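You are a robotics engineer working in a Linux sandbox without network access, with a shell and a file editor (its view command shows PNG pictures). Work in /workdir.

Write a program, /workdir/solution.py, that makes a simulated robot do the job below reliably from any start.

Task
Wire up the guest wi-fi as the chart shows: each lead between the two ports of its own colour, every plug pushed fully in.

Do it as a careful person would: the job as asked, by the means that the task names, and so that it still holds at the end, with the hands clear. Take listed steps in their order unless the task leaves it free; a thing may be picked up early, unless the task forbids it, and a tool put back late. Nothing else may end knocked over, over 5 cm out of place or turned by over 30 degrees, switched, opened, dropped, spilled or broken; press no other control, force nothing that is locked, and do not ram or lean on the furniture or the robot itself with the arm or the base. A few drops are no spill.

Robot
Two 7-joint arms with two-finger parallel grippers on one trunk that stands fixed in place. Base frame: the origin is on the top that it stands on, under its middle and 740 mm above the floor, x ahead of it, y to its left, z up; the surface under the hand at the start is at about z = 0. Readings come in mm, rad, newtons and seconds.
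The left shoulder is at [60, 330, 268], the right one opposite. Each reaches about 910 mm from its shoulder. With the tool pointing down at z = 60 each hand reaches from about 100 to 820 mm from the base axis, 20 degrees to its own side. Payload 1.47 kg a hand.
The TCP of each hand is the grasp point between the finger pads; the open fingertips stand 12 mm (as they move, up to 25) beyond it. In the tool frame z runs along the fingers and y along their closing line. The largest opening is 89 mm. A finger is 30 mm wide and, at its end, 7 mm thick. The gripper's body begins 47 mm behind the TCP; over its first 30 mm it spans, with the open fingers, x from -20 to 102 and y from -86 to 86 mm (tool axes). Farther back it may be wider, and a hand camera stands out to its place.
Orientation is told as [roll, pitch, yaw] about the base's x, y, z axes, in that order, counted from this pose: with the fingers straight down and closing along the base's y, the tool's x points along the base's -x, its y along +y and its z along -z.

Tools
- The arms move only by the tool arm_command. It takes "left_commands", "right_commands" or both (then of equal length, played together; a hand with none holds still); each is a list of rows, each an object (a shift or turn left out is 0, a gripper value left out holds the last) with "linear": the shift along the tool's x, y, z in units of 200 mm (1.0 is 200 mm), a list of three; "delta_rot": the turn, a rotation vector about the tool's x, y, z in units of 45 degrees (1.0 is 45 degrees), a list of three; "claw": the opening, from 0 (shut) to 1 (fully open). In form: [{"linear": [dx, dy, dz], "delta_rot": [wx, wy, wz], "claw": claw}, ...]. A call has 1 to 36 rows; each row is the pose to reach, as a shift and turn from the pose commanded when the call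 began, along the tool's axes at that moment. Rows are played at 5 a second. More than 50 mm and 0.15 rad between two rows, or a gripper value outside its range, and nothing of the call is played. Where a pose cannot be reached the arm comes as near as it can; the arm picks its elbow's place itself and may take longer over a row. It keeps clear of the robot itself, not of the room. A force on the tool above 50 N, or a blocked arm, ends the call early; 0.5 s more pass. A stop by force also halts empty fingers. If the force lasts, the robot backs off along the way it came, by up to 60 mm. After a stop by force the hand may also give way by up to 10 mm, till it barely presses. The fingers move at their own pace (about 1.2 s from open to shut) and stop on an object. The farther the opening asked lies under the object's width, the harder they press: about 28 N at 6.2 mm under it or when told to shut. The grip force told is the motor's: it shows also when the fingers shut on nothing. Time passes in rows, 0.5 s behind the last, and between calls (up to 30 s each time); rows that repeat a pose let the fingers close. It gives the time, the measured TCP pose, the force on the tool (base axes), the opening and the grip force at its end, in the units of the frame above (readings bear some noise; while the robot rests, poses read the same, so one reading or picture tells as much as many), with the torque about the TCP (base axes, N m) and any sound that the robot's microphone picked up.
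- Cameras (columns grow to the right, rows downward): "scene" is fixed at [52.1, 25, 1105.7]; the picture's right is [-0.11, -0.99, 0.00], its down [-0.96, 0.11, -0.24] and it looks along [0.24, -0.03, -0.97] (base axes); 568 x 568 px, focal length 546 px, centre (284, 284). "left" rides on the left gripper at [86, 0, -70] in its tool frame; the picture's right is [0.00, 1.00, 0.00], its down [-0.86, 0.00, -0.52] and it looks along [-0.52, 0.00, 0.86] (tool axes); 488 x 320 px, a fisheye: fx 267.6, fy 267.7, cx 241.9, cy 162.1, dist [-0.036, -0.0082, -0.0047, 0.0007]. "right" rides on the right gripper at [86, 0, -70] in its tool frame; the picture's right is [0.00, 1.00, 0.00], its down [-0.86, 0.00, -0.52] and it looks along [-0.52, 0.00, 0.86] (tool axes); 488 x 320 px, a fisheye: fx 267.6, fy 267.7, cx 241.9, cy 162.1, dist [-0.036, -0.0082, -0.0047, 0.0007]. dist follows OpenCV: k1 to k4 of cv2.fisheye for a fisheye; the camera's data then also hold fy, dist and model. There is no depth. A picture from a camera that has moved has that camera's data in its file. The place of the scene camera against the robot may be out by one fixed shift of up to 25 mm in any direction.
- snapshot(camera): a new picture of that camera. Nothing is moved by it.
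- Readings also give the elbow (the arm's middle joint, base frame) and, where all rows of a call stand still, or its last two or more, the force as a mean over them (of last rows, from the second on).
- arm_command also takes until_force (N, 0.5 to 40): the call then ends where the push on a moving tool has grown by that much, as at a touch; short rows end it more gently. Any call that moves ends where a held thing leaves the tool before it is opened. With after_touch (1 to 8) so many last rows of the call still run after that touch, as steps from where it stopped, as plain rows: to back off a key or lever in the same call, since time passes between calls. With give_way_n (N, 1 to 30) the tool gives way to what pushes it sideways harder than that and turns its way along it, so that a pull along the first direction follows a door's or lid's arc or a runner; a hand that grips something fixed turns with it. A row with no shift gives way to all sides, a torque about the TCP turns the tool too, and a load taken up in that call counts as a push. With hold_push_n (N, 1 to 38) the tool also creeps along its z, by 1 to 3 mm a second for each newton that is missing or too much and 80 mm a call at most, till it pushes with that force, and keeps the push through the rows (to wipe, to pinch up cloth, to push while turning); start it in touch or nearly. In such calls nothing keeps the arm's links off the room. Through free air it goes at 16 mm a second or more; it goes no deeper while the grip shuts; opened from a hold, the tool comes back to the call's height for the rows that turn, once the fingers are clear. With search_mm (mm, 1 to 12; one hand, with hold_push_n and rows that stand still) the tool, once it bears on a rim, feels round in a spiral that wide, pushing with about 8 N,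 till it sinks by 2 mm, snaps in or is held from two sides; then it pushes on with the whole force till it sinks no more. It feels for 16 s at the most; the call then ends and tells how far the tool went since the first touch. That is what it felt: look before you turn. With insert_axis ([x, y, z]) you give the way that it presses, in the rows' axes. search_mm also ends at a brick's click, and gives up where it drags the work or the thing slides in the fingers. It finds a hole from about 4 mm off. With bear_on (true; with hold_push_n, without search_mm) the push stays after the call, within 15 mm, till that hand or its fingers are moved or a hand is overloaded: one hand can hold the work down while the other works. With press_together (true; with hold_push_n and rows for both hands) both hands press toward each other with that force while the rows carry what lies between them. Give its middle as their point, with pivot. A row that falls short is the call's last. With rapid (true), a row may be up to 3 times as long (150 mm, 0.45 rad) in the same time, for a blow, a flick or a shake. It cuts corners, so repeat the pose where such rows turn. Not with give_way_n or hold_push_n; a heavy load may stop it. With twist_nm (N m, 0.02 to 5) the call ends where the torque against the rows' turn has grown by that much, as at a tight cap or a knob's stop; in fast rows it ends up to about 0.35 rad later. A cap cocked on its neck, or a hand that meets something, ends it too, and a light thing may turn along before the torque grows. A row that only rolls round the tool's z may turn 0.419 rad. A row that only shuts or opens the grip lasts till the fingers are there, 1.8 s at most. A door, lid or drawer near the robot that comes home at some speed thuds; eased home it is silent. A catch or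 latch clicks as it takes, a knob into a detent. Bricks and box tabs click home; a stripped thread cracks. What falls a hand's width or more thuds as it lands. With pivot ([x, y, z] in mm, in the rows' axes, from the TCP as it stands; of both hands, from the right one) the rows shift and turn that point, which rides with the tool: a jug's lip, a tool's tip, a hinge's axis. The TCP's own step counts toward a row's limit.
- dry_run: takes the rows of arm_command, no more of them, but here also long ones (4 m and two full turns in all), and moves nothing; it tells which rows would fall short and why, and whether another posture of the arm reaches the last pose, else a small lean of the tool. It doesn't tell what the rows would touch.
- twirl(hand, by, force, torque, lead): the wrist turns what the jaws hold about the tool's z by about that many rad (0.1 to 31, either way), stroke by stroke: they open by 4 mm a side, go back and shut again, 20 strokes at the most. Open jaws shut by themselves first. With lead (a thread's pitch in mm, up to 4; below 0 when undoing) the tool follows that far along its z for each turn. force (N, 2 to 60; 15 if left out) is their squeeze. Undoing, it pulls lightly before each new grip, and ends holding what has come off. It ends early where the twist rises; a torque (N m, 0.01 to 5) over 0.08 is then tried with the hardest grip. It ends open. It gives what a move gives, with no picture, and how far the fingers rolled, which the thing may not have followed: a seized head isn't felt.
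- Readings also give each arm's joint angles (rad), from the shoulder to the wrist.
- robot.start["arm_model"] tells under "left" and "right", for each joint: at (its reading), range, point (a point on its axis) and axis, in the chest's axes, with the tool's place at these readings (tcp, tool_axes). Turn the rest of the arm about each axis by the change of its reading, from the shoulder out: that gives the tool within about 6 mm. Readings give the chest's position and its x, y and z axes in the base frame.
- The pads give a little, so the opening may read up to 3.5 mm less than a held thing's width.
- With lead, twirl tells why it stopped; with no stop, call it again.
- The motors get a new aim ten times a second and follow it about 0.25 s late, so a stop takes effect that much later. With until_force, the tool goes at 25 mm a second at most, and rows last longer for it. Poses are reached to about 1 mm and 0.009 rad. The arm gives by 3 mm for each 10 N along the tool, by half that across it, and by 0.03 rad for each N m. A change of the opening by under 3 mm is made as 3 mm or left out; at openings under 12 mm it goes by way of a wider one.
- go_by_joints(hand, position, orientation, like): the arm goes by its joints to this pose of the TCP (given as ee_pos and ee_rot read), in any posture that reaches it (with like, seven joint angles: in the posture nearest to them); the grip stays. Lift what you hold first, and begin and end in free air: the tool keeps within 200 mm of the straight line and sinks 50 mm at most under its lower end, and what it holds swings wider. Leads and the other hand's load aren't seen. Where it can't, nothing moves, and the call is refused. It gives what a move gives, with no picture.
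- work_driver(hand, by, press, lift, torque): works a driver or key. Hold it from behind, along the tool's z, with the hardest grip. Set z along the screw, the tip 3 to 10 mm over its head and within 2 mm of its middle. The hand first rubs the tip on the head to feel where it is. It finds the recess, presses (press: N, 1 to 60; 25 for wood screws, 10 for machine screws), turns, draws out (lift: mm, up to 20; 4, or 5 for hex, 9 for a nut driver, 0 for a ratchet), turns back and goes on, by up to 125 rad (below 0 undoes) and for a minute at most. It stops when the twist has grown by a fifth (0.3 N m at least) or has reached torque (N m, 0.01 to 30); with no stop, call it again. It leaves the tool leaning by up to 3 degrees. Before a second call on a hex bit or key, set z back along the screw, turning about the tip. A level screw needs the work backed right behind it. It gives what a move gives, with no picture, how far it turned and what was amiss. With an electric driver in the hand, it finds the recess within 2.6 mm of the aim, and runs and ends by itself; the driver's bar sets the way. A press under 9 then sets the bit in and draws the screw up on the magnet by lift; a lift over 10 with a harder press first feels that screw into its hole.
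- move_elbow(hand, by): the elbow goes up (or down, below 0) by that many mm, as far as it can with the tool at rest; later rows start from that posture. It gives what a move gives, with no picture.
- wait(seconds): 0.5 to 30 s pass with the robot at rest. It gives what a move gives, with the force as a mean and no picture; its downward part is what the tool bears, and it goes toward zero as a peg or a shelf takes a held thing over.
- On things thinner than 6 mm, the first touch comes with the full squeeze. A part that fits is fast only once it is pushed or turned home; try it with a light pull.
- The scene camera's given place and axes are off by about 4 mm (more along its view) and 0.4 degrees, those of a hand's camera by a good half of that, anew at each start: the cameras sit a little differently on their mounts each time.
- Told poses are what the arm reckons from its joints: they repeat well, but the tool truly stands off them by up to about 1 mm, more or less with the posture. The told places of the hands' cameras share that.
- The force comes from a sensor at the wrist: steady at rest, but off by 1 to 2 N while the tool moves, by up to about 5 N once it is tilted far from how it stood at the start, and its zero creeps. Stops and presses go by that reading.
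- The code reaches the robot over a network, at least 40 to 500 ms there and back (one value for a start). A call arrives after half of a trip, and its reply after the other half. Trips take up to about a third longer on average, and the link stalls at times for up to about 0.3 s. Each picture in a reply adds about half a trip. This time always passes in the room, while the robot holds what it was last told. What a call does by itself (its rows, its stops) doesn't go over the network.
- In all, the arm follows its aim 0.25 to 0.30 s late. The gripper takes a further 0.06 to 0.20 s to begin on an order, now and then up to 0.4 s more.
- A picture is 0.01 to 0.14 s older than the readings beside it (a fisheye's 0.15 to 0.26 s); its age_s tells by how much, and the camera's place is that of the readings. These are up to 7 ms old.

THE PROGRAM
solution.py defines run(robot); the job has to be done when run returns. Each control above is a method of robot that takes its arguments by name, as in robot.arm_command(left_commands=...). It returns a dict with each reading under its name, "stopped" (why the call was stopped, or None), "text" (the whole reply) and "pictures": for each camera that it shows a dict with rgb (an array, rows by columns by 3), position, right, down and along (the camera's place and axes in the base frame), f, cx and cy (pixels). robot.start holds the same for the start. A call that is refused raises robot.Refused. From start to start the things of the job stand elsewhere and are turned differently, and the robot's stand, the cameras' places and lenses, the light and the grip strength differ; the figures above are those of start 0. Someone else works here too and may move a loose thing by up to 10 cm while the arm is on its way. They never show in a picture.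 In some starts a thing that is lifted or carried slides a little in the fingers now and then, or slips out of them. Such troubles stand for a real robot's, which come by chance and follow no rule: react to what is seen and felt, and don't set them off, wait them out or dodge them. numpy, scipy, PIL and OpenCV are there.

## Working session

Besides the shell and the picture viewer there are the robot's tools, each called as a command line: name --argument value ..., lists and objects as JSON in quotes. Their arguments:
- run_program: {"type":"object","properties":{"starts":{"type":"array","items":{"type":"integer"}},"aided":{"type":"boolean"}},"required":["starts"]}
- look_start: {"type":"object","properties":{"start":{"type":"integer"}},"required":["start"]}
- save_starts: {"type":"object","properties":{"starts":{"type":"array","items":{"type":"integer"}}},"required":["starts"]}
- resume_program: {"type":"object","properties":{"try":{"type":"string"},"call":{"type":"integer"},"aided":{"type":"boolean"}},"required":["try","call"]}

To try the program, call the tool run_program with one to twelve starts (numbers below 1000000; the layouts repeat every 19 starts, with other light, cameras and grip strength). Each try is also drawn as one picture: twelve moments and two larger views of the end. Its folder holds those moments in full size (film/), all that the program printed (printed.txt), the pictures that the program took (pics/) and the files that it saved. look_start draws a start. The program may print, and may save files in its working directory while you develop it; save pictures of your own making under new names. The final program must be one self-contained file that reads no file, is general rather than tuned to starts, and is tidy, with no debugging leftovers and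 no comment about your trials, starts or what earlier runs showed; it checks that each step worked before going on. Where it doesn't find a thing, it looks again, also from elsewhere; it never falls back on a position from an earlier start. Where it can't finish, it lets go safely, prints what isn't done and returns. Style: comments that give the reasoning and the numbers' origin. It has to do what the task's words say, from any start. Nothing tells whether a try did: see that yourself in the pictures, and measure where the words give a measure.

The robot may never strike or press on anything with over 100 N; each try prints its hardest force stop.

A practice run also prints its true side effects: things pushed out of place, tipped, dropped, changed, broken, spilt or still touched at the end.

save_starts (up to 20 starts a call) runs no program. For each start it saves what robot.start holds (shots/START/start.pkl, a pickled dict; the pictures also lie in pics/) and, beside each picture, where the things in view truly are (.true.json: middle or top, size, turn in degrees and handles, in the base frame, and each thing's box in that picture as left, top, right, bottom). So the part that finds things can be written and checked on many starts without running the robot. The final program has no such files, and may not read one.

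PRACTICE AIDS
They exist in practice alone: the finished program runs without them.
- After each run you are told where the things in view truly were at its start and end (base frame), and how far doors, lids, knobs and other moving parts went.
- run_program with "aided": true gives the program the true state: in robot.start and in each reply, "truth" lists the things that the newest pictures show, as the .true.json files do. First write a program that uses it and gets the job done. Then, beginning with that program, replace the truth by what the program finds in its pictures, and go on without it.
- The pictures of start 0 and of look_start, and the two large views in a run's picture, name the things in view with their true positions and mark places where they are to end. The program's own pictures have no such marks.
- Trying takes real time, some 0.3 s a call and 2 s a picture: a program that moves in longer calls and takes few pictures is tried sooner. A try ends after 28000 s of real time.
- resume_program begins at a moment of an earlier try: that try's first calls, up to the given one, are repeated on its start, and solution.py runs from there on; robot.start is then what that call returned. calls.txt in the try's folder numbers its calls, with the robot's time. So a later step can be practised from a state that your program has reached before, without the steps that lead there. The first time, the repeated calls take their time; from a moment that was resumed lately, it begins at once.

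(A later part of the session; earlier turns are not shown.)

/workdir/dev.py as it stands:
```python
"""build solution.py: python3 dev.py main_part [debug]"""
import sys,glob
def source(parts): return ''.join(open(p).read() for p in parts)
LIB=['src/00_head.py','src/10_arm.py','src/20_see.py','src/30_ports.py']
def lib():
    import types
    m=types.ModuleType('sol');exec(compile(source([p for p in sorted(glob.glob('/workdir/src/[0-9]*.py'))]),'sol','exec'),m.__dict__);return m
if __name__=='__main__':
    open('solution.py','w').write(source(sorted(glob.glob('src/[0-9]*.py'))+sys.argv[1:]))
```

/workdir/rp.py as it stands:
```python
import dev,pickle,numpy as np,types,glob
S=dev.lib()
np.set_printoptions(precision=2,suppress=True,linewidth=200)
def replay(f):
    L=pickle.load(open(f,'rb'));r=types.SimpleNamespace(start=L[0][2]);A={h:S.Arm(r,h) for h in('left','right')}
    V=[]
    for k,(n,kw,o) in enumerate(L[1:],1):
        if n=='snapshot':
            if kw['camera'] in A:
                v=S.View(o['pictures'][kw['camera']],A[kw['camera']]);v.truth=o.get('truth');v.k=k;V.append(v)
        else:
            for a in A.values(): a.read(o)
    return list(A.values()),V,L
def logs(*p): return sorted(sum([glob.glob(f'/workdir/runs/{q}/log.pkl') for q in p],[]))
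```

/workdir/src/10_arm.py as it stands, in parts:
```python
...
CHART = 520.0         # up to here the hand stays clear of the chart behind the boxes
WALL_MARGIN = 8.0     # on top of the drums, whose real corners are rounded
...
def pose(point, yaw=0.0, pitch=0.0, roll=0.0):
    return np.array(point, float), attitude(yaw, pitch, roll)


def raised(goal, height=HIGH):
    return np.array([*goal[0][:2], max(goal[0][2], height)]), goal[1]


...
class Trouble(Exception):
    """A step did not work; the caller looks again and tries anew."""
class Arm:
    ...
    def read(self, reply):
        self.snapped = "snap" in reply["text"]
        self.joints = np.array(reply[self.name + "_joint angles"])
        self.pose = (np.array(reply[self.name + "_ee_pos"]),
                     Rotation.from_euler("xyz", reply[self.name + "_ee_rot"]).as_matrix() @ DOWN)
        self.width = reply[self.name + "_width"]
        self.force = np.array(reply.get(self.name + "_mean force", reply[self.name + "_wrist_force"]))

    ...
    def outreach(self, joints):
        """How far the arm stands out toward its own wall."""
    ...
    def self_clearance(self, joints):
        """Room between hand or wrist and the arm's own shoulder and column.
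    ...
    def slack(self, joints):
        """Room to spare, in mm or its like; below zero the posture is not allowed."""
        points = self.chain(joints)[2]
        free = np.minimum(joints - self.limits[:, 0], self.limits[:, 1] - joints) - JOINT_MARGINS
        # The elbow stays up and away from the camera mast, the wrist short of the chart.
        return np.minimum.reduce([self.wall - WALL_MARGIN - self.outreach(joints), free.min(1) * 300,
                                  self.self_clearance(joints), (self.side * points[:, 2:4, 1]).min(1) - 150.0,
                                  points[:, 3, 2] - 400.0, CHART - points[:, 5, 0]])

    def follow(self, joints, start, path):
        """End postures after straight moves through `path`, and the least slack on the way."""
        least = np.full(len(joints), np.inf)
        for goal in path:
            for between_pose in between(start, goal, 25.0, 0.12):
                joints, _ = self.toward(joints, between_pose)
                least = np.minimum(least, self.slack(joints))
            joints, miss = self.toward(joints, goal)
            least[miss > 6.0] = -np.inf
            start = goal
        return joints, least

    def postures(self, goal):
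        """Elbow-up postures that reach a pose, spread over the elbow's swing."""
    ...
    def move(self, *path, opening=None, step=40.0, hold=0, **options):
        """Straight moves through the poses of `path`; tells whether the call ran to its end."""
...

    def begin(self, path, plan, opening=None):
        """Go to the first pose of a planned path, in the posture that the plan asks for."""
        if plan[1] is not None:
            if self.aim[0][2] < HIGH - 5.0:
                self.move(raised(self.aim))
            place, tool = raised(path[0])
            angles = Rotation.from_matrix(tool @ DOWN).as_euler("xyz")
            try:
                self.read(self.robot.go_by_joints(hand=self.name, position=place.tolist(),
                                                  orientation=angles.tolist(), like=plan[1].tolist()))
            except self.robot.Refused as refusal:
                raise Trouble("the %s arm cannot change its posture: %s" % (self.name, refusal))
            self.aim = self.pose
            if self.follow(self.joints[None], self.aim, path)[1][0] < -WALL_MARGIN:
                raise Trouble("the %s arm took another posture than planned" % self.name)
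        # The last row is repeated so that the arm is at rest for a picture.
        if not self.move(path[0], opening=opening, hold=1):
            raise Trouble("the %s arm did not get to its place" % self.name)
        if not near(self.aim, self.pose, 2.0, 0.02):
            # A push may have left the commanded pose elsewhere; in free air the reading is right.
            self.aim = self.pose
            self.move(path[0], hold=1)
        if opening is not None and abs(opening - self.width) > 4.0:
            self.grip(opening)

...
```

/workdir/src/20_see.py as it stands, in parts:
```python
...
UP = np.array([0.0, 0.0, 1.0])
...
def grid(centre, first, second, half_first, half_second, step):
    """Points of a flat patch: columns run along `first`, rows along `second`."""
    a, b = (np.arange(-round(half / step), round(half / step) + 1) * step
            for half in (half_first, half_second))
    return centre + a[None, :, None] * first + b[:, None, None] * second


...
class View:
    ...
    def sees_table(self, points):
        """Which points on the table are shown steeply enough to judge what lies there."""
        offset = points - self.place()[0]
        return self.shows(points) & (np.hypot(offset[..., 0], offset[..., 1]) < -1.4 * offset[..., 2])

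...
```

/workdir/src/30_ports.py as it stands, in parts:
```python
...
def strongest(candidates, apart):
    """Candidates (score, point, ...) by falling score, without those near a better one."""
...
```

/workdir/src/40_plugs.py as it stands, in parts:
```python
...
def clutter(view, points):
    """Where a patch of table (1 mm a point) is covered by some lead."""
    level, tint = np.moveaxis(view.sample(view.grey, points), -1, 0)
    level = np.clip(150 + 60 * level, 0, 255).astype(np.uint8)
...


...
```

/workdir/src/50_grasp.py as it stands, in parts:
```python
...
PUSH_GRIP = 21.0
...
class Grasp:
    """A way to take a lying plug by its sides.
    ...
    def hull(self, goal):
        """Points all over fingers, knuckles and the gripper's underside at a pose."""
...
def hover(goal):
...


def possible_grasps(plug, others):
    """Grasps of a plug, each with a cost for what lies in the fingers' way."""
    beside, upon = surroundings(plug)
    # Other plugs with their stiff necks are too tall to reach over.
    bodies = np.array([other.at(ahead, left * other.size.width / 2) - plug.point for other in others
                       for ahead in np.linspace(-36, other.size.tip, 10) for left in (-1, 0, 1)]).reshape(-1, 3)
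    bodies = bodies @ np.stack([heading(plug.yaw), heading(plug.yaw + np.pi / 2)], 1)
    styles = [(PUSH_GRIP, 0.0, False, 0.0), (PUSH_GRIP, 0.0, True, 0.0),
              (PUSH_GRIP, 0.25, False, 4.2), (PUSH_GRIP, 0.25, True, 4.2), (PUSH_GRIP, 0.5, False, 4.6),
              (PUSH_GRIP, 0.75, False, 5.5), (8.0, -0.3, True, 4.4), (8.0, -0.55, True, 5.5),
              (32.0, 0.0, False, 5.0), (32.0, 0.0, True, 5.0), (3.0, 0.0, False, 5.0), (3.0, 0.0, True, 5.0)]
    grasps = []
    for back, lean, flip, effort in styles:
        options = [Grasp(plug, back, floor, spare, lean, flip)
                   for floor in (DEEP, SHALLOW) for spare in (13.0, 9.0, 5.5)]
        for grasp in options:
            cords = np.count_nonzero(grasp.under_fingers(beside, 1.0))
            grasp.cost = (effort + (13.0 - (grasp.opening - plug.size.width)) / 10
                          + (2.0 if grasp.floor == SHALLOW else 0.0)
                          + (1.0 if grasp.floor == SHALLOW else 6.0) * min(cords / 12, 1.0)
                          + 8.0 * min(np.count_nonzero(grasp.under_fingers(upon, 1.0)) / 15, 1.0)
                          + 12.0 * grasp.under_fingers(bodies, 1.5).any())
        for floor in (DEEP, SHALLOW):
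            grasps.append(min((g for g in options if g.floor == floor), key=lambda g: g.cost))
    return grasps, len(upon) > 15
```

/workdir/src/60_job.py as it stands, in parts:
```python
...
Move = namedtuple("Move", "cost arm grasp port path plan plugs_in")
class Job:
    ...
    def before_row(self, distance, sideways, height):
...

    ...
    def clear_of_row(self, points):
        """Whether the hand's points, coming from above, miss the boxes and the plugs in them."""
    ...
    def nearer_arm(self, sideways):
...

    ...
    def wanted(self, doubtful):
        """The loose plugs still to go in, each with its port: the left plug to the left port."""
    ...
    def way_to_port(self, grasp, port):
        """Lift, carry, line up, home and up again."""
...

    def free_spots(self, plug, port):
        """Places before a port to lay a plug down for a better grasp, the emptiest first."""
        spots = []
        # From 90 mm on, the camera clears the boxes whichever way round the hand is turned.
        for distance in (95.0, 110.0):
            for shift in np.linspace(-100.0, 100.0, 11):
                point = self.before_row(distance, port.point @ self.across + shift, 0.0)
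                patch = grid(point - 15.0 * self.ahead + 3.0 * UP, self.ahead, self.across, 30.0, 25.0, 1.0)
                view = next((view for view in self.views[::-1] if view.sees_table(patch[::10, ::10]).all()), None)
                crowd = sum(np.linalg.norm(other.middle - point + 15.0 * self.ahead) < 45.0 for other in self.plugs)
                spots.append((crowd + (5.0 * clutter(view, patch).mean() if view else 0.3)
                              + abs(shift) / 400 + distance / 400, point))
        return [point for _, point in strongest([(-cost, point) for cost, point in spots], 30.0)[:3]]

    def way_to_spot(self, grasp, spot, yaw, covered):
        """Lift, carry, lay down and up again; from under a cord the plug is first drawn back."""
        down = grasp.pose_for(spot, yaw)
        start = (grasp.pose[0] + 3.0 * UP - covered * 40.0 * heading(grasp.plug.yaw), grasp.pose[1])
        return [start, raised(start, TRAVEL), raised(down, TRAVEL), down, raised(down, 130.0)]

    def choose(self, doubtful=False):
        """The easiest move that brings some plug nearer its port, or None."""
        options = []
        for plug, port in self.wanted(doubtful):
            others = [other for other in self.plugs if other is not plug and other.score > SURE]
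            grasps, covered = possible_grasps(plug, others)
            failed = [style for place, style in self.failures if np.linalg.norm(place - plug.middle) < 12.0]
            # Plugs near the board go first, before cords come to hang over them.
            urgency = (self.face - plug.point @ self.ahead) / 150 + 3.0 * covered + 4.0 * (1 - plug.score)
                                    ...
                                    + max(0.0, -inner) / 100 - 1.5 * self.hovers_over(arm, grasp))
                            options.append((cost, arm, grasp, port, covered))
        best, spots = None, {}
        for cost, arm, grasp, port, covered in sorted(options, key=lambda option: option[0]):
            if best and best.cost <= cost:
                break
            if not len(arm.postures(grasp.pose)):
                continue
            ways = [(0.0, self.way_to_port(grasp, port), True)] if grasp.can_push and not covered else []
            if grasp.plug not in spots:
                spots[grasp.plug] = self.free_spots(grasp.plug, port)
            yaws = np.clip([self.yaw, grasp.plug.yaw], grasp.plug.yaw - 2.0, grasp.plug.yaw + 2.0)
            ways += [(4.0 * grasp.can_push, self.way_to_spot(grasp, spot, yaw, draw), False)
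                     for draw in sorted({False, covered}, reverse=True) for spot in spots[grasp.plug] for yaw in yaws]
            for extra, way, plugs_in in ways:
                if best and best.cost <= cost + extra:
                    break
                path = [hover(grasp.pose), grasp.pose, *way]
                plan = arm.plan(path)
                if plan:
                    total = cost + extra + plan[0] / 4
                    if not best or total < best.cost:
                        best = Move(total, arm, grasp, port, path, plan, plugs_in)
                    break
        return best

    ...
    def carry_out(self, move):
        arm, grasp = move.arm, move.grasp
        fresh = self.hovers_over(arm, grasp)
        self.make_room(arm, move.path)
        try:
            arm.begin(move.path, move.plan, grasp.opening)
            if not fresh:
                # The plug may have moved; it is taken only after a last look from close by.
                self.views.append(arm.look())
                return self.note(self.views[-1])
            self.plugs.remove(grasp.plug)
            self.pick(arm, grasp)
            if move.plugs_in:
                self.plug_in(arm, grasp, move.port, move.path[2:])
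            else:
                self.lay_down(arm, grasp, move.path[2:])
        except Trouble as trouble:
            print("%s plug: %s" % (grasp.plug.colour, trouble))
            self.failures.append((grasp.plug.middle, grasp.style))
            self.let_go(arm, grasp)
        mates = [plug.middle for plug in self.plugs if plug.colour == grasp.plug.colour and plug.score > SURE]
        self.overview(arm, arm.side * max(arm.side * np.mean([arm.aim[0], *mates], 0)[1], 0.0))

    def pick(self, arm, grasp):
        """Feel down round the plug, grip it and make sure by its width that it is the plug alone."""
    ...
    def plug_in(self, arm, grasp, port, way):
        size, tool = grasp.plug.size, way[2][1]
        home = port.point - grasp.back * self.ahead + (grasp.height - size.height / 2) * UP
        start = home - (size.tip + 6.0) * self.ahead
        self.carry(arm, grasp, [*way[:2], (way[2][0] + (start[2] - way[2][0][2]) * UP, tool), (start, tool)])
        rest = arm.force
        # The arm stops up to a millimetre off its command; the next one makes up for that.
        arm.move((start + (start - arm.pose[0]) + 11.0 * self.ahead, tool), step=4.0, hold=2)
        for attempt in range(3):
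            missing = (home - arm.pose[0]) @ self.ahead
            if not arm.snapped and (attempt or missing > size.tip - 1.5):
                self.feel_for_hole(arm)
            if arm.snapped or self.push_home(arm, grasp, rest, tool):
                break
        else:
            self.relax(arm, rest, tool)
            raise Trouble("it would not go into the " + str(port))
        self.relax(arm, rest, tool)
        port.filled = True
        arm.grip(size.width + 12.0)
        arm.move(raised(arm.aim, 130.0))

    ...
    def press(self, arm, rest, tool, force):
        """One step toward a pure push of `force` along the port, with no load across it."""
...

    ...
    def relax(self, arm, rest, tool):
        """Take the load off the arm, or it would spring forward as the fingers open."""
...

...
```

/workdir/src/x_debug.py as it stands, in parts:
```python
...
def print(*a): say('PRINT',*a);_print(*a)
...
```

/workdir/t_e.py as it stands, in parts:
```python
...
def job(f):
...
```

```bash
cd /workdir && cat > ed.py <<'E'
def sub(f,a,b,n=1):
    s=open(f).read();assert s.count(a)>=1,(f,a);open(f,'w').write(s.replace(a,b) if n==0 else s.replace(a,b,n))
def between(f,a,b,new):
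    """replace from start of a up to (not including) b"""
    s=open(f).read();i=s.index(a);k=s.index(b,i+1) if b else len(s);open(f,'w').write(s[:i]+new+s[k:])
A,SEE,P,PL,G,J='src/10_arm.py','src/20_see.py','src/30_ports.py','src/40_plugs.py','src/50_grasp.py','src/60_job.py'
E
python3 - <<'E'
from ed import *
between(G,"    styles = [","    grasps = []",'''    styles = [(PUSH_GRIP, 0.0, False, 0.0), (PUSH_GRIP, 0.0, True, 0.0),
              (PUSH_GRIP, 0.25, False, 4.2), (PUSH_GRIP, 0.25, True, 4.2), (PUSH_GRIP, -0.22, True, 4.4),
              (13.0, 0.5, False, 4.8), (13.0, 0.5, True, 5.0), (13.0, 0.7, False, 5.5), (8.0, -0.35, True, 5.0),
              (32.0, 0.0, False, 5.0), (32.0, 0.0, True, 5.0), (3.0, 0.0, False, 5.0), (3.0, 0.0, True, 5.0)]
''')
between(J,"    def free_spots","    def way_to_spot",'''    def free_spots(self, plug, port):
        """Places to lay a plug down for a better grasp, the best first."""
        ends = sorted([plug.point @ self.across, port.point @ self.across])
        mates = [other.point for other in self.ports if other.colour == port.colour and other.filled]
        spots = []
        # From 90 mm on, the camera clears the boxes whichever way round the hand is turned.
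        for distance in (95.0, 112.0, 135.0):
            for sideways in np.arange(ends[0] - 100.0, ends[1] + 100.0, 20.0):
                point = self.before_row(distance, sideways, 0.0)
                middle = point - 20.0 * self.ahead
                patch = grid(middle + 3.0 * UP, self.ahead, self.across, 35.0, 25.0, 1.0)
                view = next((view for view in self.views[::-1] if view.sees_table(patch[::10, ::10]).all()), None)
                cost = (5.0 * clutter(view, patch).mean() if view else 0.3) + distance / 400
                cost += sum(np.linalg.norm(other.middle - middle) < 45.0 for other in self.plugs)
                cost += abs(sideways - port.point @ self.across) / 400
                # An upright hand gets no nearer than 235 mm to its shoulder; a cord spans 250 mm.
                cost += sum(np.linalg.norm((middle - arm.shoulder)[:2]) < 235.0 for arm in self.arms)
                cost += sum(max(0.0, np.linalg.norm(point - mate) - 250.0) / 10 for mate in mates)
                spots.append((-cost, point))
        return [(-merit, point) for merit, point in strongest(spots, 30.0)[:12]]

''')
between(J,"            ways = [(0.0, self.way_to_port","        return best",'''            if grasp.plug not in spots:
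                spots[grasp.plug] = self.free_spots(grasp.plug, port)
            for extra, way, plugs_in in self.ways(grasp, port, covered, spots[grasp.plug]):
                if best and best.cost <= cost + extra:
                    break
                path = [hover(grasp.pose), grasp.pose, *way]
                plan = len(arm.postures(way[3])) and arm.plan(path)
                if plan:
                    total = cost + extra + plan[0] / 4
                    if not best or total < best.cost:
                        best = Move(total, arm, grasp, port, path, plan, plugs_in)
                    break
''')
sub(J,"    def choose(self",'''    def ways(self, grasp, port, covered, spots):
        """Where a grasp may take its plug, as (added cost, poses, whether that is the port)."""
        if grasp.can_push and not covered:
            yield 0.0, self.way_to_port(grasp, port), True
        for draw in (True, False) if covered else (False,):
            for cost, spot in spots:
                for share in (0.0, 0.7):
                    way = self.way_to_spot(grasp, spot, share * grasp.plug.yaw, draw)
                    if self.clear_of_row(grasp.hull(way[3])):
                        yield 4.0 * grasp.can_push + cost, way, False

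    def choose(self''')
E
cat > t_c2.py <<'E'
from t_e import *
import time
for run in sys.argv[1:]:
    j=job(logs(run)[0]);W=j.wanted(False);print(run)
    for a in j.arms:
        g=S.pose((344,a.side*200,225),0,.25);a.joints=max(a.postures(g),key=lambda q:a.slack(q[None])[0]);a.aim=a.pose=g
    for w in W:
        j.wanted=lambda d:[w]
        t=time.time();m=j.choose();p=w[0]
        if not m or not m.plugs_in or m.plan[0]>6:print('   ',p.colour,p.point[:2].round(),round(np.degrees(p.yaw)),round(w[1].point[1]),'%.1fs'%(time.time()-t),m and (m.arm.name,m.grasp.style,m.grasp.opening,round(float(m.grasp.cost),1),round(float(m.plan[0]),1),m.plugs_in,m.path[5][0].round()))
E
time python3 t_c2.py 007_start1 008_start13 008_start17 008_start2 008_start4 008_start3 008_start0
```

```text
007_start1
    blue [ 379. -140.] 31 -235 2.9s ('right', (21.0, 4.8, -0.22, True), 28.0, 6.4, 3.6, False, array([ 295., -165.,   32.]))
    red [ 268. -274.] -5 -395 1.1s ('right', (21.0, 1.3, 0.25, True), 25.0, 4.2, 2.2, False, array([ 264., -475.,   29.]))
    white [ 250. -414.] 8 -295 0.2s ('right', (21.0, 1.3, 0.25, True), 26.0, 4.2, 0.0, False, array([ 264., -474.,   29.]))
008_start13
    green [257. 291.] 14 279 0.8s ('left', (21.0, 1.3, 0.25, False), 28.0, 4.2, 6.6, False, array([305., 237.,  29.]))
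    yellow [371. 158.] -16 99 11.7s None
    white [ 245. -440.] 36 -295 0.3s ('right', (21.0, 1.3, 0.25, True), 26.0, 4.2, 0.0, False, array([ 264., -500.,   29.]))
008_start17
    green [362. 191.] -16 280 4.4s ('left', (21.0, 1.3, -0.22, True), 28.0, 4.4, 6.7, False, array([294., 176.,  29.]))
    red [ 377. -354.] 7 -396 0.1s ('right', (21.0, 1.3, 0.0, False), 25.0, 0.0, 7.1, True, array([ 409., -396.,   70.]))
    white [ 182. -379.] 34 -296 0.2s None
008_start2
    green [258. 423.] -33 380 0.2s ('left', (21.0, 1.3, 0.25, True), 28.0, 4.2, 0.0, False, array([265., 480.,  29.]))
    yellow [344. 328.] -32 300 0.1s ('left', (21.0, 1.3, 0.0, False), 28.0, 0.0, 7.2, True, array([409., 300.,  69.]))
    white [ 236. -223.] -10 -275 1.2s ('right', (21.0, 1.3, 0.25, False), 30.0, 4.2, 5.9, False, array([ 304., -195.,   29.]))
008_start4
    green [345. 312.] 13 380 0.5s ('left', (21.0, 1.3, 0.0, False), 28.0, 0.0, 3.4, False, array([299., 368.,  26.]))
    white [ 377. -315.] -37 -195 0.1s ('right', (32.0, 1.3, 0.0, False), 26.0, 5.0, 0.0, False, array([ 287., -195.,   26.]))
008_start3
    green [227. 192.] 4 280 1.3s ('left', (21.0, 1.3, 0.25, True), 28.0, 4.2, 2.5, False, array([264., 172.,  29.]))
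    red [ 374. -354.] 5 -395 0.1s ('right', (21.0, 1.3, 0.0, False), 25.0, 0.0, 6.6, True, array([ 407., -395.,   71.]))
008_start0
    yellow [287. 248.] 15 200 0.2s ('left', (21.0, 1.3, 0.0, True), 24.0, 0.4, 6.5, True, array([408., 200.,  69.]))
    red [ 340. -213.] -7 -295 0.3s ('right', (21.0, 1.3, 0.0, False), 25.0, 0.0, 2.2, False, array([ 298., -295.,   26.]))
    white [ 357. -487.] -6 -375 0.1s ('right', (21.0, 1.3, 0.0, False), 30.0, 0.0, 6.7, True, array([ 408., -375.,   71.]))
real	1m17.661s
user	1m17.415s
sys	0m5.549s
```

```bash
cd /workdir && python3 - <<'E'
from t_e import *
for run,col,y in (('008_start13','yellow',158),('008_start17','white',-379)):
    j=job(logs(run)[0])
    p,port=min([w for w in j.wanted(False) if w[0].colour==col],key=lambda w:abs(w[0].point[1]-y))
    a=j.nearer_arm(y);sp=j.free_spots(p,port)
    print(run,col,p.point.round(),[s[1].round() for s in sp],a.pose[0],a.joints)
    F=lambda r:r and ([(t_d.N[i],round(r[0][i])) for i in np.argsort(r[0])[:3]],r[1])
    for back,lean,fl in ([(21,-.22,1),(21,-.15,1),(21,-.1,1),(32,-.1,1),(21,-.15,0),(21,-.3,0),(21,.15,0)] if y>0 else [(b,l,f) for b in(13,5) for l,f in((.5,0),(.6,0),(.7,0),(.9,0),(.5,1),(.58,1))]):
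        g=S.Grasp(p,back,1.3,13,lean,bool(fl))
        r0=t_d.run(a,[S.hover(g.pose),g.pose])
        print('   ',g.style,j.clear_of_row(g.hull(g.pose)),len(a.postures(g.pose)),len(a.postures(S.raised(S.hover(g.pose)))),F(r0))
E
```

```text
008_start13 yellow [371. 158.   0.] [array([319.,  99.,   0.]), array([279., 120.,   0.]), array([319., 219.,   0.]), array([279.,  40.,   0.]), array([279.,  80.,   0.]), array([302.,  20.,   0.]), array([279.,  -0.,   0.]), array([319., 139.,   0.]), array([279., 220.,   0.]), array([302.,  60.,   0.]), array([319., 179.,   0.]), array([279., 160.,   0.])] [330.1 289.4 190.1] [-0.69 -0.91  0.74  2.7   0.59  1.26  2.75]
    (21, 1.3, -0.22, True) True 48 29 ([('wall', -44), ('j4', 48), ('self', 66)], array([ 0.66, -0.65, -0.1 ,  2.84, -0.19,  0.74,  0.42]))
    (21, 1.3, -0.15, True) False 58 31 ([('wall', 21), ('self', 61), ('j4', 68)], array([ 0.3 , -0.58,  0.26,  2.77,  0.15,  0.8 ,  0.16]))
    (21, 1.3, -0.1, True) False 63 31 ([('wall', 46), ('self', 59), ('j4', 83)], array([ 0.14, -0.54,  0.4 ,  2.71,  0.24,  0.86,  0.07]))
    (32, 1.3, -0.1, True) False 62 31 ([('wall', 44), ('self', 52), ('j4', 73)], array([ 0.15, -0.59,  0.4 ,  2.74,  0.26,  0.87,  0.07]))
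    (21, 1.3, -0.15, False) True 43 3 ([('wall', -11), ('j7', 1), ('j4', 68)], array([ 0.51, -0.56,  0.04,  2.77, -0.03,  0.79, -2.85]))
    (21, 1.3, -0.3, False) True 13 3 ([('wall', -999), ('self', -999), ('ely', -999)], array([-0.1 , -0.94,  0.75,  2.89,  0.72,  0.84,  2.92]))
    (21, 1.3, 0.15, False) True 13 3 ([('j7', -34), ('wall', 34), ('ely', 143)], array([ 0.52, -0.22, -0.03,  2.42,  0.03,  1.08, -2.94]))
008_start17 white [ 182. -379.    0.] [array([ 320., -299.,    0.]), array([ 320., -259.,    0.]), array([ 320., -399.,    0.]), array([ 320., -439.,    0.]), array([ 320., -339.,    0.]), array([ 320., -479.,    0.]), array([ 303., -219.,    0.]), array([ 280., -199.,    0.]), array([ 280., -299.,    0.]), array([ 280., -259.,    0.]), array([ 280., -399.,    0.]), array([ 280., -439.,    0.])] [ 330.3 -289.6  190. ] [-0.53 -0.81  0.61  2.71  0.46  1.19  2.88]
    (13, 1.3, 0.5, False) True 0 0 ([('self', -11), ('j4', 1), ('j7', 56)], array([-0.21, -0.77,  0.33,  2.82, -0.05,  1.48,  2.54]))
    (13, 1.3, 0.6, False) True 0 25 ([('self', -10), ('j7', -7), ('j4', 28)], array([ 0.07, -0.58,  0.11,  2.75, -0.19,  1.52,  2.76]))
    (13, 1.3, 0.7, False) True 0 29 ([('self', -7), ('j7', -6), ('j4', 51)], array([-0.31, -0.51,  0.52,  2.68, -0.09,  1.53,  2.65]))
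    (13, 1.3, 0.9, False) True 5 21 ([('self', -19), ('ely', 18), ('j7', 84)], array([-1.02, -0.63,  1.25,  2.54,  0.08,  1.62,  2.43]))
    (13, 1.3, 0.5, True) True 0 52 ([('self', -13), ('j4', 1), ('elz', 113)], array([-0.21, -0.77,  0.33,  2.82, -0.05,  1.48, -0.6 ]))
    (13, 1.3, 0.58, True) True 0 55 ([('self', -7), ('j4', 20), ('ely', 116)], array([-0.29, -0.67,  0.45,  2.77, -0.04,  1.49, -0.58]))
    (5, 1.3, 0.5, False) True 0 16 ([('self', -10), ('j4', 10), ('j7', 10)], array([ 0.07, -0.69,  0.08,  2.8 , -0.17,  1.49,  2.72]))
    (5, 1.3, 0.6, False) True 0 28 ([('self', -8), ('j7', -6), ('j4', 35)], array([ 0.02, -0.55,  0.17,  2.73, -0.16,  1.51,  2.74]))
    (5, 1.3, 0.7, False) True 0 28 ([('self', -4), ('j7', -1), ('j4', 58)], array([-0.46, -0.52,  0.66,  2.66, -0.03,  1.53,  2.6 ]))
    (5, 1.3, 0.9, False) True 5 18 ([('self', -22), ('ely', 13), ('j7', 87)], array([-1.05, -0.61,  1.28,  2.52,  0.08,  1.62,  2.45]))
    (5, 1.3, 0.5, True) True 0 55 ([('self', -5), ('j4', 8), ('elz', 118)], array([-0.21, -0.74,  0.34,  2.8 , -0.04,  1.47, -0.58]))
    (5, 1.3, 0.58, True) True 37 55 ([('self', 1), ('j4', 28), ('ely', 126)], array([-0.25, -0.63,  0.42,  2.74, -0.05,  1.49, -0.54]))
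```

```bash
cd /workdir && python3 - <<'E'
from ed import *
between(G,"    styles = [","    grasps = []",'''    styles = [(PUSH_GRIP, 0.0, False, 0.0), (PUSH_GRIP, 0.0, True, 0.0),
              (PUSH_GRIP, 0.25, False, 4.2), (PUSH_GRIP, 0.25, True, 4.2),
              (PUSH_GRIP, -0.15, True, 4.4), (PUSH_GRIP, -0.22, True, 4.4), (8.0, -0.35, True, 5.0),
              (13.0, 0.5, False, 4.8), (13.0, 0.5, True, 5.0), (8.0, 0.7, False, 5.5),
              (32.0, 0.0, False, 5.0), (32.0, 0.0, True, 5.0), (3.0, 0.0, False, 5.0), (3.0, 0.0, True, 5.0)]
''')
between(A,"        # The elbow stays up and away","    def follow",'''        wall = self.wall - WALL_MARGIN - self.outreach(joints)
        # Such a swing is about 100 mm; far from the wall it does no harm, so the hand may come closer.
        own = self.self_clearance(joints) + np.clip((wall - 110.0) / 2, 0.0, 15.0)
        # The elbow stays up and away from the camera mast, the wrist short of the chart.
        return np.minimum.reduce([wall, own, free.min(1) * 300, (self.side * points[:, 2:4, 1]).min(1) - 150.0,
                                  points[:, 3, 2] - 400.0, CHART - points[:, 5, 0]])

''')
sub(A,'''            if self.follow(self.joints[None], self.aim, path)[1][0] < -WALL_MARGIN:
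                raise Trouble("the %s arm took another posture than planned" % self.name)
''','''            self.check_way(path)
''')
sub(A,'''    def begin(self''','''    def check_way(self, path):
        if self.follow(self.joints[None], self.aim, path)[1][0] < -WALL_MARGIN:
            raise Trouble("the %s arm took another posture than planned" % self.name)

    def begin(self''')
sub(J,'''            self.pick(arm, grasp)
''','''            self.pick(arm, grasp)
            arm.check_way(move.path[2:])
''')
sub(J,'''        self.relax(arm, rest, tool)
        port.filled = True
''','''        # The snap comes a few millimetres before the end; a moderate push takes up the rest.
        self.press(arm, rest, tool, 15.0)
        self.relax(arm, rest, tool)
        port.filled = True
''')
E
python3 t_c2.py 008_start13 008_start17; python3 dev.py src/x_debug.py
```

```text
008_start13
    green [257. 291.] 14 279 0.9s ('left', (21.0, 1.3, 0.25, False), 28.0, 4.2, 6.6, False, array([305., 237.,  29.]))
    yellow [371. 158.] -16 99 11.5s ('left', (21.0, 4.8, -0.15, True), 24.0, 6.8, 5.2, False, array([255., 120.,  32.]))
    white [ 245. -440.] 36 -295 0.4s ('right', (21.0, 1.3, 0.25, True), 26.0, 4.2, 0.0, False, array([ 264., -500.,   29.]))
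008_start17
    green [362. 191.] -16 280 4.8s ('left', (21.0, 1.3, -0.22, True), 28.0, 4.4, 6.7, False, array([294., 176.,  29.]))
    red [ 377. -354.] 7 -396 0.1s ('right', (21.0, 1.3, 0.0, False), 25.0, 0.0, 7.1, True, array([ 409., -396.,   70.]))
    white [ 182. -379.] 34 -296 1.9s ('right', (13.0, 1.3, 0.5, False), 26.0, 4.8, 8.2, False, array([ 319., -439.,   30.]))
```

run_program --starts '[0,5,14]' --aided true

```text
start 0: the program ran to its end; ended at 375 s after 231 calls; force stops 0; side effects: none; picture: runs/009_start0/film.png
truly, at the start (base frame, mm): green lead middle [206.0, 345.0, 3.0]; green plug middle [282.0, 431.0, 7.0], turned -73.0 degrees; green plug middle [318.0, 316.0, 7.0], turned -73.0 degrees; yellow lead middle [198.0, 171.0, 3.0]; yellow plug middle [281.0, 251.0, 7.0], turned -77.0 degrees; yellow plug middle [307.0, 133.0, 7.0], turned -77.0 degrees; blue lead middle [249.0, -83.0, 4.0]; blue plug middle [355.0, -17.0, 7.0], turned -92.0 degrees; blue plug middle [349.0, -157.0, 7.0], turned -92.0 degrees; red lead middle [238.0, -118.0, 3.0]; red plug middle [361.0, -55.0, 6.0], turned -97.0 degrees; red plug middle [333.0, -211.0, 6.0], turned -98.0 degrees; white lead middle [257.0, -410.0, 3.0]; white plug middle [364.0, -357.0, 5.0], turned -96.0 degrees; white plug middle [350.0, -486.0, 5.0], turned -96.0 degrees
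truly, at the end (base frame, mm): green lead middle [311.0, 330.0, 33.0]; green plug middle [408.0, 380.0, 50.0], turned -90.0 degrees; green plug middle [408.0, 280.0, 50.0], turned -90.0 degrees; yellow lead middle [311.0, 149.0, 33.0]; yellow plug middle [408.0, 200.0, 50.0], turned -90.0 degrees; yellow plug middle [408.0, 100.0, 50.0], turned -89.0 degrees; blue lead middle [309.0, -55.0, 29.0]; blue plug middle [408.0, 25.0, 50.0], turned -90.0 degrees; blue plug middle [408.0, -135.0, 50.0], turned -90.0 degrees; red lead middle [314.0, -170.0, 28.0]; red plug middle [406.0, -45.0, 50.0], turned -90.0 degrees; red plug middle [407.0, -295.0, 50.0], turned -90.0 degrees; white lead middle [312.0, -284.0, 32.0]; white plug middle [406.0, -195.0, 51.0], turned -90.0 degrees; white plug middle [406.0, -375.0, 50.0], turned -90.0 degrees

start 5: the program ran to its end; ended at 474 s after 325 calls; force stops 0; side effects: none; picture: runs/009_start5/film.png
truly, at the start (base frame, mm): green lead middle [249.0, 302.0, 3.0]; green plug middle [311.0, 399.0, 7.0], turned -64.0 degrees; green plug middle [363.0, 291.0, 7.0], turned -64.0 degrees; yellow lead middle [198.0, 145.0, 3.0]; yellow plug middle [312.0, 160.0, 7.0], turned -114.0 degrees; yellow plug middle [263.0, 50.0, 7.0], turned -114.0 degrees; blue lead middle [255.0, -5.0, 7.0]; blue plug middle [346.0, 77.0, 7.0], turned -80.0 degrees; blue plug middle [370.0, -61.0, 7.0], turned -80.0 degrees; red lead middle [201.0, -73.0, 3.0]; red plug middle [321.0, -11.0, 6.0], turned -99.0 degrees; red plug middle [297.0, -169.0, 6.0], turned -99.0 degrees; white lead middle [236.0, -333.0, 3.0]; white plug middle [290.0, -226.0, 5.0], turned -59.0 degrees; white plug middle [357.0, -337.0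, 5.0], turned -59.0 degrees
truly, at the end (base frame, mm): green lead middle [311.0, 330.0, 33.0]; green plug middle [407.0, 380.0, 50.0], turned -90.0 degrees; green plug middle [408.0, 280.0, 50.0], turned -89.0 degrees; yellow lead middle [311.0, 150.0, 32.0]; yellow plug middle [408.0, 200.0, 50.0], turned -90.0 degrees; yellow plug middle [408.0, 100.0, 50.0], turned -90.0 degrees; blue lead middle [300.0, -30.0, 27.0]; blue plug middle [408.0, 25.0, 50.0], turned -90.0 degrees; blue plug middle [397.0, -69.0, 7.0], turned -67.0 degrees; red lead middle [317.0, -168.0, 23.0]; red plug middle [407.0, -45.0, 50.0], turned -90.0 degrees; red plug middle [407.0, -295.0, 50.0], turned -90.0 degrees; white lead middle [312.0, -285.0, 32.0]; white plug middle [406.0, -195.0, 50.0], turned -90.0 degrees; white plug middle [406.0, -375.0, 50.0], turned -90.0 degrees

start 14: the program ran to its end; ended at 405 s after 243 calls; force stops 0; side effects: none; picture: runs/009_start14/film.png
truly, at the start (base frame, mm): green lead middle [217.0, 314.0, 3.0]; green plug middle [272.0, 415.0, 7.0], turned -59.0 degrees; green plug middle [333.0, 312.0, 7.0], turned -59.0 degrees; yellow lead middle [143.0, 74.0, 4.0]; yellow plug middle [227.0, 153.0, 7.0], turned -78.0 degrees; yellow plug middle [253.0, 36.0, 7.0], turned -78.0 degrees; blue lead middle [235.0, 55.0, 3.0]; blue plug middle [359.0, 71.0, 7.0], turned -117.0 degrees; blue plug middle [296.0, -54.0, 7.0], turned -117.0 degrees; red lead middle [185.0, -44.0, 3.0]; red plug middle [319.0, -4.0, 6.0], turned -112.0 degrees; red plug middle [259.0, -152.0, 6.0], turned -112.0 degrees; white lead middle [249.0, -235.0, 3.0]; white plug middle [368.0, -223.0, 5.0], turned -117.0 degrees;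 white plug middle [309.0, -339.0, 5.0], turned -117.0 degrees
truly, at the end (base frame, mm): green lead middle [311.0, 330.0, 32.0]; green plug middle [408.0, 380.0, 50.0], turned -90.0 degrees; green plug middle [408.0, 280.0, 50.0], turned -90.0 degrees; yellow lead middle [311.0, 149.0, 32.0]; yellow plug middle [408.0, 200.0, 50.0], turned -90.0 degrees; yellow plug middle [408.0, 100.0, 50.0], turned -90.0 degrees; blue lead middle [309.0, -55.0, 29.0]; blue plug middle [408.0, 25.0, 50.0], turned -90.0 degrees; blue plug middle [408.0, -135.0, 50.0], turned -90.0 degrees; red lead middle [313.0, -173.0, 28.0]; red plug middle [406.0, -45.0, 50.0], turned -90.0 degrees; red plug middle [406.0, -295.0, 49.0], turned -90.0 degrees; white lead middle [314.0, -285.0, 27.0]; white plug middle [406.0, -195.0, 50.0], turned -90.0 degrees; white plug middle [406.0, -375.0, 50.0], turned -90.0 degrees
```

```bash
cd /workdir && cat runs/009_start0/notes.txt | cut -c1-220 | head -190
```

```text
32 34 ports [('g', 414.2, 280.0, 49.4, 3), ('g', 414.2, 379.8, 49.4, 3), ('y', 414.2, 199.9, 49.3, 4), ('y', 414.6, 99.9, 49.2, 4), ('b', 414.7, 24.8, 49.1, 5), ('b', 414.7, -135.1, 49.4, 6), ('r', 414.7, -45.2, 49.3, 6)
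41 55 search [('b', 354.0, -159.0, 0.92), ('b', 360.0, -19.0, 0.82), ('r', 341.0, -215.0, 0.94), ('r', 367.0, -58.0, 0.86), ('w', 358.0, -486.0, 0.99), ('w', 372.0, -358.0, 0.99), ('g', 322.0, 315.0, 0.82), ('y', 313.0, 
41 55 choose 0.8s left yellow network [313. 132.] yaw 12 sc 0.85 (21.0, 1.3, 0.0, False) open 28.0 gc 0.0 cost 1.3 plan 0.0 IN 100 
43 62 choose 0.2s left yellow network [312. 135.] yaw 14 sc 0.97 (21.0, 1.3, 0.0, False) open 28.0 gc 0.0 cost -0.7 plan 0.0 IN 100 fresh
46 69   picked w 15.2 dz 1.0
48 74    press 12 [-10.3  -0.1   0.6] F [-3.3 -0.   2. ] rot [-0.  4.  6.] w 15.2
49 75    press 18 [-7.2  0.1  1.1] F [-4.4 -1.1 -1.9] rot [ 3. 12.  4.] w 15.2
50 76    press 24 [-5.2  0.5  1.5] F [-10.8  -0.8  -2.6] rot [ 7. 21.  0.] w 15.2
51 77    press 30 [-4.   0.4  1.5] F [-18.2  -1.8  -3.4] rot [ 7. 31. -3.] w 15.2
52 79     # ['heard: snap']
52 79    press 15.0 [-0.3  0.3  1.6] F [-20.8  -0.9  -3.7] rot [ 5. 33. -3.] w 14.9
53 80    press 1.0 [-0.3  0.3  1.4] F [-16.6   0.   -2.1] rot [ 9. 26. -1.] w 14.9
54 81    press 1.0 [-0.6  0.3  1.1] F [-7.1  1.1 -2.5] rot [ 2. 14.  1.] w 14.9
55 82    relaxed  [-0.7  0.5  1.1] F [-2.4  1.5 -1.6] rot [-2.  5.  4.] w 14.9
59 86 choose 0.5s left blue network [360. -16.] yaw -2 sc 0.94 (21.0, 1.3, 0.0, False) open 28.0 gc 0.0 cost 0.8 plan 0.0 IN 25 
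61 90 choose 0.2s left blue network [360. -17.] yaw -3 sc 0.99 (21.0, 1.3, 0.0, False) open 28.0 gc 0.0 cost -0.9 plan 0.0 IN 25 fresh
64 96   picked w 15.2 dz 0.8
66 101    press 12 [-10.2   0.3   0.9] F [-3.1  1.4  1.9] rot [-0.  2.  3.] w 15.2
67 102    press 18 [-6.6  0.7  1.1] F [-4.  -0.4 -1.6] rot [ 2.  7. -1.] w 15.2
68 104    press 24 [-4.7  0.6  1.4] F [-9.3  0.7 -2.8] rot [ 5. 16. -3.] w 15.2
69 105     # ['heard: snap']
69 105    press 15.0 [-0.   0.7  1.6] F [-10.5  -1.4  -6. ] rot [ 5. 21. -6.] w 15.2
70 106    press 1.0 [0.2 0.6 1.6] F [-13.3   0.7  -2.5] rot [ 9. 21. -3.] w 15.2
71 107    press 1.0 [-0.   0.6  1.2] F [-5.  -0.1 -2.2] rot [ 2.  7. -1.] w 15.2
72 108    relaxed  [-0.1  0.6  1.1] F [-2.5 -0.3 -2.2] rot [-0.  4.  1.] w 15.2
76 112 choose 0.6s left red barrel [368. -55.] yaw -6 sc 0.96 (21.0, 1.3, 0.0, False) open 25.0 gc 0.0 cost 1.0 plan 0.0 IN -45 
78 115 choose 0.2s left red barrel [367. -56.] yaw -6 sc 0.93 (21.0, 1.3, 0.0, False) open 25.0 gc 0.0 cost -0.3 plan 0.0 IN -45 fresh
82 123   picked w 12.1 dz 0.1
84 127    press 12 [-8.6  0.1  0. ] F [-4.6  2.3  2.2] rot [3. 0. 4.] w 12.1
85 128    press 18 [-7.   0.4  0.4] F [-8.6  1.3  0.6] rot [5. 7. 1.] w 12.1
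86 130    press 24 [-5.8  0.3  0.6] F [-13.1   1.4  -0.6] rot [ 9. 16. -2.] w 12.1
87 131     # ['heard: snap']
87 131    press 15.0 [-1.5  0.5  0.7] F [-14.5   0.1  -4.2] rot [ 9. 21. -6.] w 12.1
88 132    press 1.0 [-1.3  0.5  0.7] F [-13.8  -0.1  -3.1] rot [ 9. 19. -6.] w 12.1
89 133    press 1.0 [-1.5  0.5  0.4] F [-5.7 -1.  -3. ] rot [ 3.  7. -1.] w 12.1
90 135    relaxed  [-1.6  0.5  0.2] F [-3.3 -0.8 -0.8] rot [2. 2. 1.] w 12.1
94 138 choose 1.1s right blue network [ 356. -156.] yaw -23 sc 0.96 (21.0, 1.3, 0.0, False) open 28.0 gc 0.0 cost 1.4 plan 3.3 IN -135 
98 150 choose 0.2s right blue network [ 357. -158.] yaw -22 sc 1.00 (21.0, 1.3, 0.0, False) open 28.0 gc 0.0 cost -1.1 plan 0.0 IN -135 fresh
101 156   picked w 15.2 dz -0.4
103 161    press 12 [-9.8 -0.4  0.5] F [-4.   0.8  2. ] rot [-2.  7.  3.] w 14.9
104 162    press 18 [-7.6 -0.2  0.7] F [-5.2  0.9 -1.8] rot [-4. 14.  1.] w 14.9
105 164    press 24 [-5.7 -0.3  1.3] F [-10.6   2.5  -3.2] rot [-5. 23.  6.] w 14.9
106 165     # ['heard: snap']
106 165    press 15.0 [-1.  -0.3  1.2] F [-12.2   2.   -5.1] rot [-7. 26.  4.] w 14.9
107 166    press 1.0 [-1.  -0.2  1.2] F [-14.1   0.2  -1.6] rot [-7. 25.  3.] w 14.9
108 167    press 1.0 [-1.2 -0.3  0.7] F [-5.1  0.2 -1.8] rot [-3. 10.  2.] w 14.9
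109 169    relaxed  [-1.2  0.   0.7] F [-0.2 -1.2 -2.6] rot [-2.  3. -3.] w 14.9
113 173 choose 1.9s right red barrel [ 339. -211.] yaw -7 sc 0.96 (21.0, 1.3, 0.0, False) open 25.0 gc 0.0 cost 0.7 plan 0.0 IN -295 
115 177 choose 0.2s right red barrel [ 340. -212.] yaw -8 sc 0.93 (21.0, 1.3, 0.0, False) open 25.0 gc 0.0 cost -0.7 plan 0.0 IN -295 fresh
118 183   picked w 12.1 dz -0.6
120 188    press 12 [-7.7  0.1  0.3] F [-5.2  0.9  3.6] rot [-0.  5. -1.] w 12.1
121 189    press 18 [-6.1  0.2  0.7] F [-9.1 -0.1  1.4] rot [-2. 14. -1.] w 12.1
122 190    press 24 [-4.7  0.1  1.3] F [-12.6   0.7  -0.8] rot [-2. 24.  1.] w 12.1
123 192     # ['heard: snap']
123 192    press 15.0 [-1.1  0.1  1.1] F [-12.2   0.7  -6.3] rot [-2. 30.  1.] w 12.1
124 193    press 1.0 [-0.6 -0.   1. ] F [-11.9   1.4  -4.8] rot [-2. 26.  1.] w 12.1
125 194    press 1.0 [-0.8  0.1  0.6] F [-7.  -0.1 -1. ] rot [-2. 14. -1.] w 12.1
126 196    relaxed  [-0.9  0.1  0.4] F [-1.3 -1.2 -2.3] rot [ 0.  3. -3.] w 12.1
132 202 choose 2.5s left green network [321. 316.] yaw 18 sc 0.89 (21.0, 1.3, 0.0, True) open 28.0 gc 0.0 cost 1.7 plan 2.7 IN 280 
135 210 choose 2.6s left green network [325. 320.] yaw 16 sc 0.97 (21.0, 1.3, 0.0, False) open 28.0 gc 0.0 cost 2.1 plan 5.6 IN 280 
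139 219 choose 0.4s left green network [321. 317.] yaw 18 sc 0.99 (21.0, 1.3, 0.0, False) open 28.0 gc 0.0 cost 0.6 plan 5.9 IN 280 fresh
142 226   picked w 15.2 dz -0.2
144 230    press 12 [-11.3  -0.3   0.4] F [-5.9  0.6  4.6] rot [2. 2. 4.] w 15.2
145 232    press 18 [-8.1 -0.2  0.7] F [-6.2 -0.4 -0.3] rot [ 2. 11.  2.] w 15.2
146 233    press 24 [-6.9  0.1  1.2] F [-11.2  -1.2  -1.5] rot [ 3. 23.  1.] w 15.2
147 234    press 30 [-5.1 -0.   1.6] F [-18.6  -0.4  -1.4] rot [ 6. 33.  1.] w 15.2
148 236    press 35 [-4.7 -0.   1.9] F [-27.5  -0.5  -0.6] rot [ 5. 47.  1.] w 15.2
149 237     # ['heard: snap']
149 237    press 15.0 [-0.6  0.3  1.8] F [-24.1  -1.9  -6. ] rot [ 5. 45. -3.] w 14.9
150 238    press 1.0 [-0.8  0.1  1.5] F [-17.6   0.7  -3.4] rot [ 5. 33.  1.] w 14.9
151 239    press 1.0 [-1.1  0.1  1.3] F [-8.  -0.  -4.1] rot [ 4. 21.  2.] w 14.9
152 241    press 1.0 [-1.3 -0.   0.9] F [-4.1  2.1 -0.5] rot [4. 9. 6.] w 14.9
153 242    press 1.0 [-1.4  0.1  0.8] F [ 0.6 -0.1 -3.8] rot [-0.  3.  4.] w 14.9
154 243    relaxed  [-1.3  0.1  0.6] F [-0.7  0.1 -0.6] rot [-0.  2.  4.] w 14.9
158 247 choose 2.2s right white usb-a [ 358. -485.] yaw -4 sc 0.97 (21.0, 1.3, 0.0, False) open 30.0 gc 0.0 cost 2.2 plan 6.7 IN -375 
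161 258 choose 0.2s right white usb-a [ 357. -487.] yaw -7 sc 0.99 (21.0, 1.3, 0.0, False) open 30.0 gc 0.0 cost 0.2 plan 5.2 IN -375 fresh
164 264   picked w 17.1 dz -0.6
166 269    press 12 [-7.2  0.2 -0.2] F [-5.3  0.5  2.1] rot [-0. 10. -1.] w 17.1
167 271    press 18 [-5.9  0.1 -0.1] F [-9.2 -0.8  1. ] rot [ 0. 19. -3.] w 17.1
168 272     # ['heard: snap']
168 272    press 15.0 [-1.6  0.1  0.3] F [-8.4 -0.4 -3.6] rot [ 0. 23. -3.] w 17.1
169 273    press 1.0 [-1.4  0.1  0.4] F [-11.2  -0.8  -4.4] rot [ 0. 30. -2.] w 17.1
170 274    press 1.0 [-1.6 -0.   0.1] F [-4.1 -0.2 -2.6] rot [-0. 18.  1.] w 17.1
171 276    press 1.0 [-1.8 -0.1 -0.2] F [-3.6  0.1  1.4] rot [-0.  7.  2.] w 17.1
172 277    relaxed  [-2.1  0.1 -0.3] F [-1.1  0.1 -0.1] rot [-1.  5.  2.] w 17.1
176 281 choose 0.4s right white usb-c [ 368. -359.] yaw -40 sc 0.99 (21.0, 1.3, 0.0, False) open 26.0 gc 0.0 cost 1.2 plan 3.4 IN -195 
179 290 choose 0.1s right white usb-c [ 369. -358.] yaw -37 sc 1.00 (21.0, 1.3, 0.0, False) open 26.0 gc 0.0 cost -1.2 plan 0.0 IN -195 fresh
182 296   picked w 13.3 dz -0.1
184 301    FEEL  [-6.3  0.3  0.4] F [-8.5  0.   4.3] rot [3. 3. 4.] w 12.7
185 306     # ['the right tool went since the first touch: [5.2, -0.4, 1.0]', 'heard: snap', 'stopped in row 1 (right hand): it sank and bears again, or is held from two sides; the commanded pose is now the measured one'
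185 306    press 15.0 [-1.3 -0.2  1.5] F [-8.4  0.5  1. ] rot [12. 42.  3.] w 12.7
186 307    press 1.0 [-1.1 -0.1  1.8] F [-6.5  0.9 -0.4] rot [11. 53.  3.] w 12.7
187 308    relaxed  [-1.2 -0.3  1.7] F [-2.3  1.2 -2.5] rot [14. 47.  4.] w 12.7
191 312 choose 0.4s left green network [289. 436.] yaw 44 sc 0.96 (21.0, 1.3, 0.0, True) open 28.0 gc 0.0 cost 2.3 plan 5.2 IN 380 
194 319 choose 0.1s left green network [292. 440.] yaw 44 sc 0.97 (21.0, 1.3, 0.0, True) open 28.0 gc 0.0 cost -0.6 plan 0.0 IN 380 fresh
197 325   picked w 14.9 dz -0.0
199 330    press 12 [-9.2 -0.4 -0.2] F [-0.4 -0.2 -0.2] rot [  -0.    3. 3141.] w 15.2
200 332    press 18 [-5.6 -0.   0.6] F [-2.8  0.6 -3. ] rot [  14.    3. 3141.] w 15.2
201 333    press 24 [-2.1  0.1  0.9] F [-6.3  0.1 -4.8] rot [  27.    6. 3140.] w 15.2
202 334     # ['heard: snap']
202 334    press 15.0 [ 2.  -0.   0.9] F [-9.6  0.7 -5.6] rot [  -36.    -6. -3141.] w 15.2
203 336    press 1.0 [3.1 0.2 1. ] F [-10.5   0.8  -5.2] rot [  33.    5. 3140.] w 15.2
204 337    press 1.0 [2.9 0.1 0.7] F [-3.1  0.5 -4.5] rot [  -14.    -3. -3141.] w 15.2
205 338    relaxed  [2.7 0.1 0.4] F [-1.9 -0.1 -1.1] rot [   3.    3. 3141.] w 15.2
209 342 choose 0.2s left yellow network [293. 260.] yaw 46 sc 0.87 (21.0, 1.3, 0.0, True) open 28.0 gc 0.0 cost 2.1 plan 3.2 IN 200 
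212 347 choose 0.1s left yellow network [291. 259.] yaw 44 sc 0.96 (21.0, 1.3, 0.0, True) open 28.0 gc 0.0 cost -0.5 plan 0.0 IN 200 fresh
215 353   picked w 15.2 dz 0.2
217 358    press 12 [-9.1 -0.5  0.3] F [-0.7  0.2  0. ] rot [   -3.    -8. -3141.] w 15.2
218 360    press 18 [-7.5  0.   0.9] F [-6.3 -0.2  0.7] rot [  17.    6. 3141.] w 15.2
219 361    press 24 [-3.7  0.2  1. ] F [-8.7 -0.7 -2.3] rot [  30.    2. 3137.] w 15.2
220 362    press 30 [-2.5  0.4  1.2] F [-15.   -1.2  -2.4] rot [  49.   -0. 3135.] w 15.2
221 364    press 35 [-0.4  0.3  1.4] F [-24.3  -0.1   1. ] rot [  63.   -3. 3134.] w 15.2
222 365     # ['heard: snap']
222 365    press 15.0 [3.3 0.1 1.5] F [-23.6  -0.7  -5.7] rot [  71.   -2. 3134.] w 15.2
223 366    press 1.0 [3.1 0.1 1.3] F [-16.9   0.5  -2.2] rot [  52.   -3. 3137.] w 14.9
224 367    press 1.0 [2.9 0.1 1. ] F [-8.7  0.2 -3.4] rot [  33.    3. 3139.] w 14.9
225 369    press 1.0 [2.4 0.1 0.6] F [-0.5  2.  -4.8] rot [  -14.    -5. -3139.] w 14.9
226 370    press 1.0 [2.4 0.1 0.6] F [-2.7  1.1 -2.3] rot [   -8.    -5. -3141.] w 14.9
227 371    relaxed  [2.3 0.1 0.4] F [-1.6  0.6 -0.7] rot [   -3.    -9. -3141.] w 14.9
```

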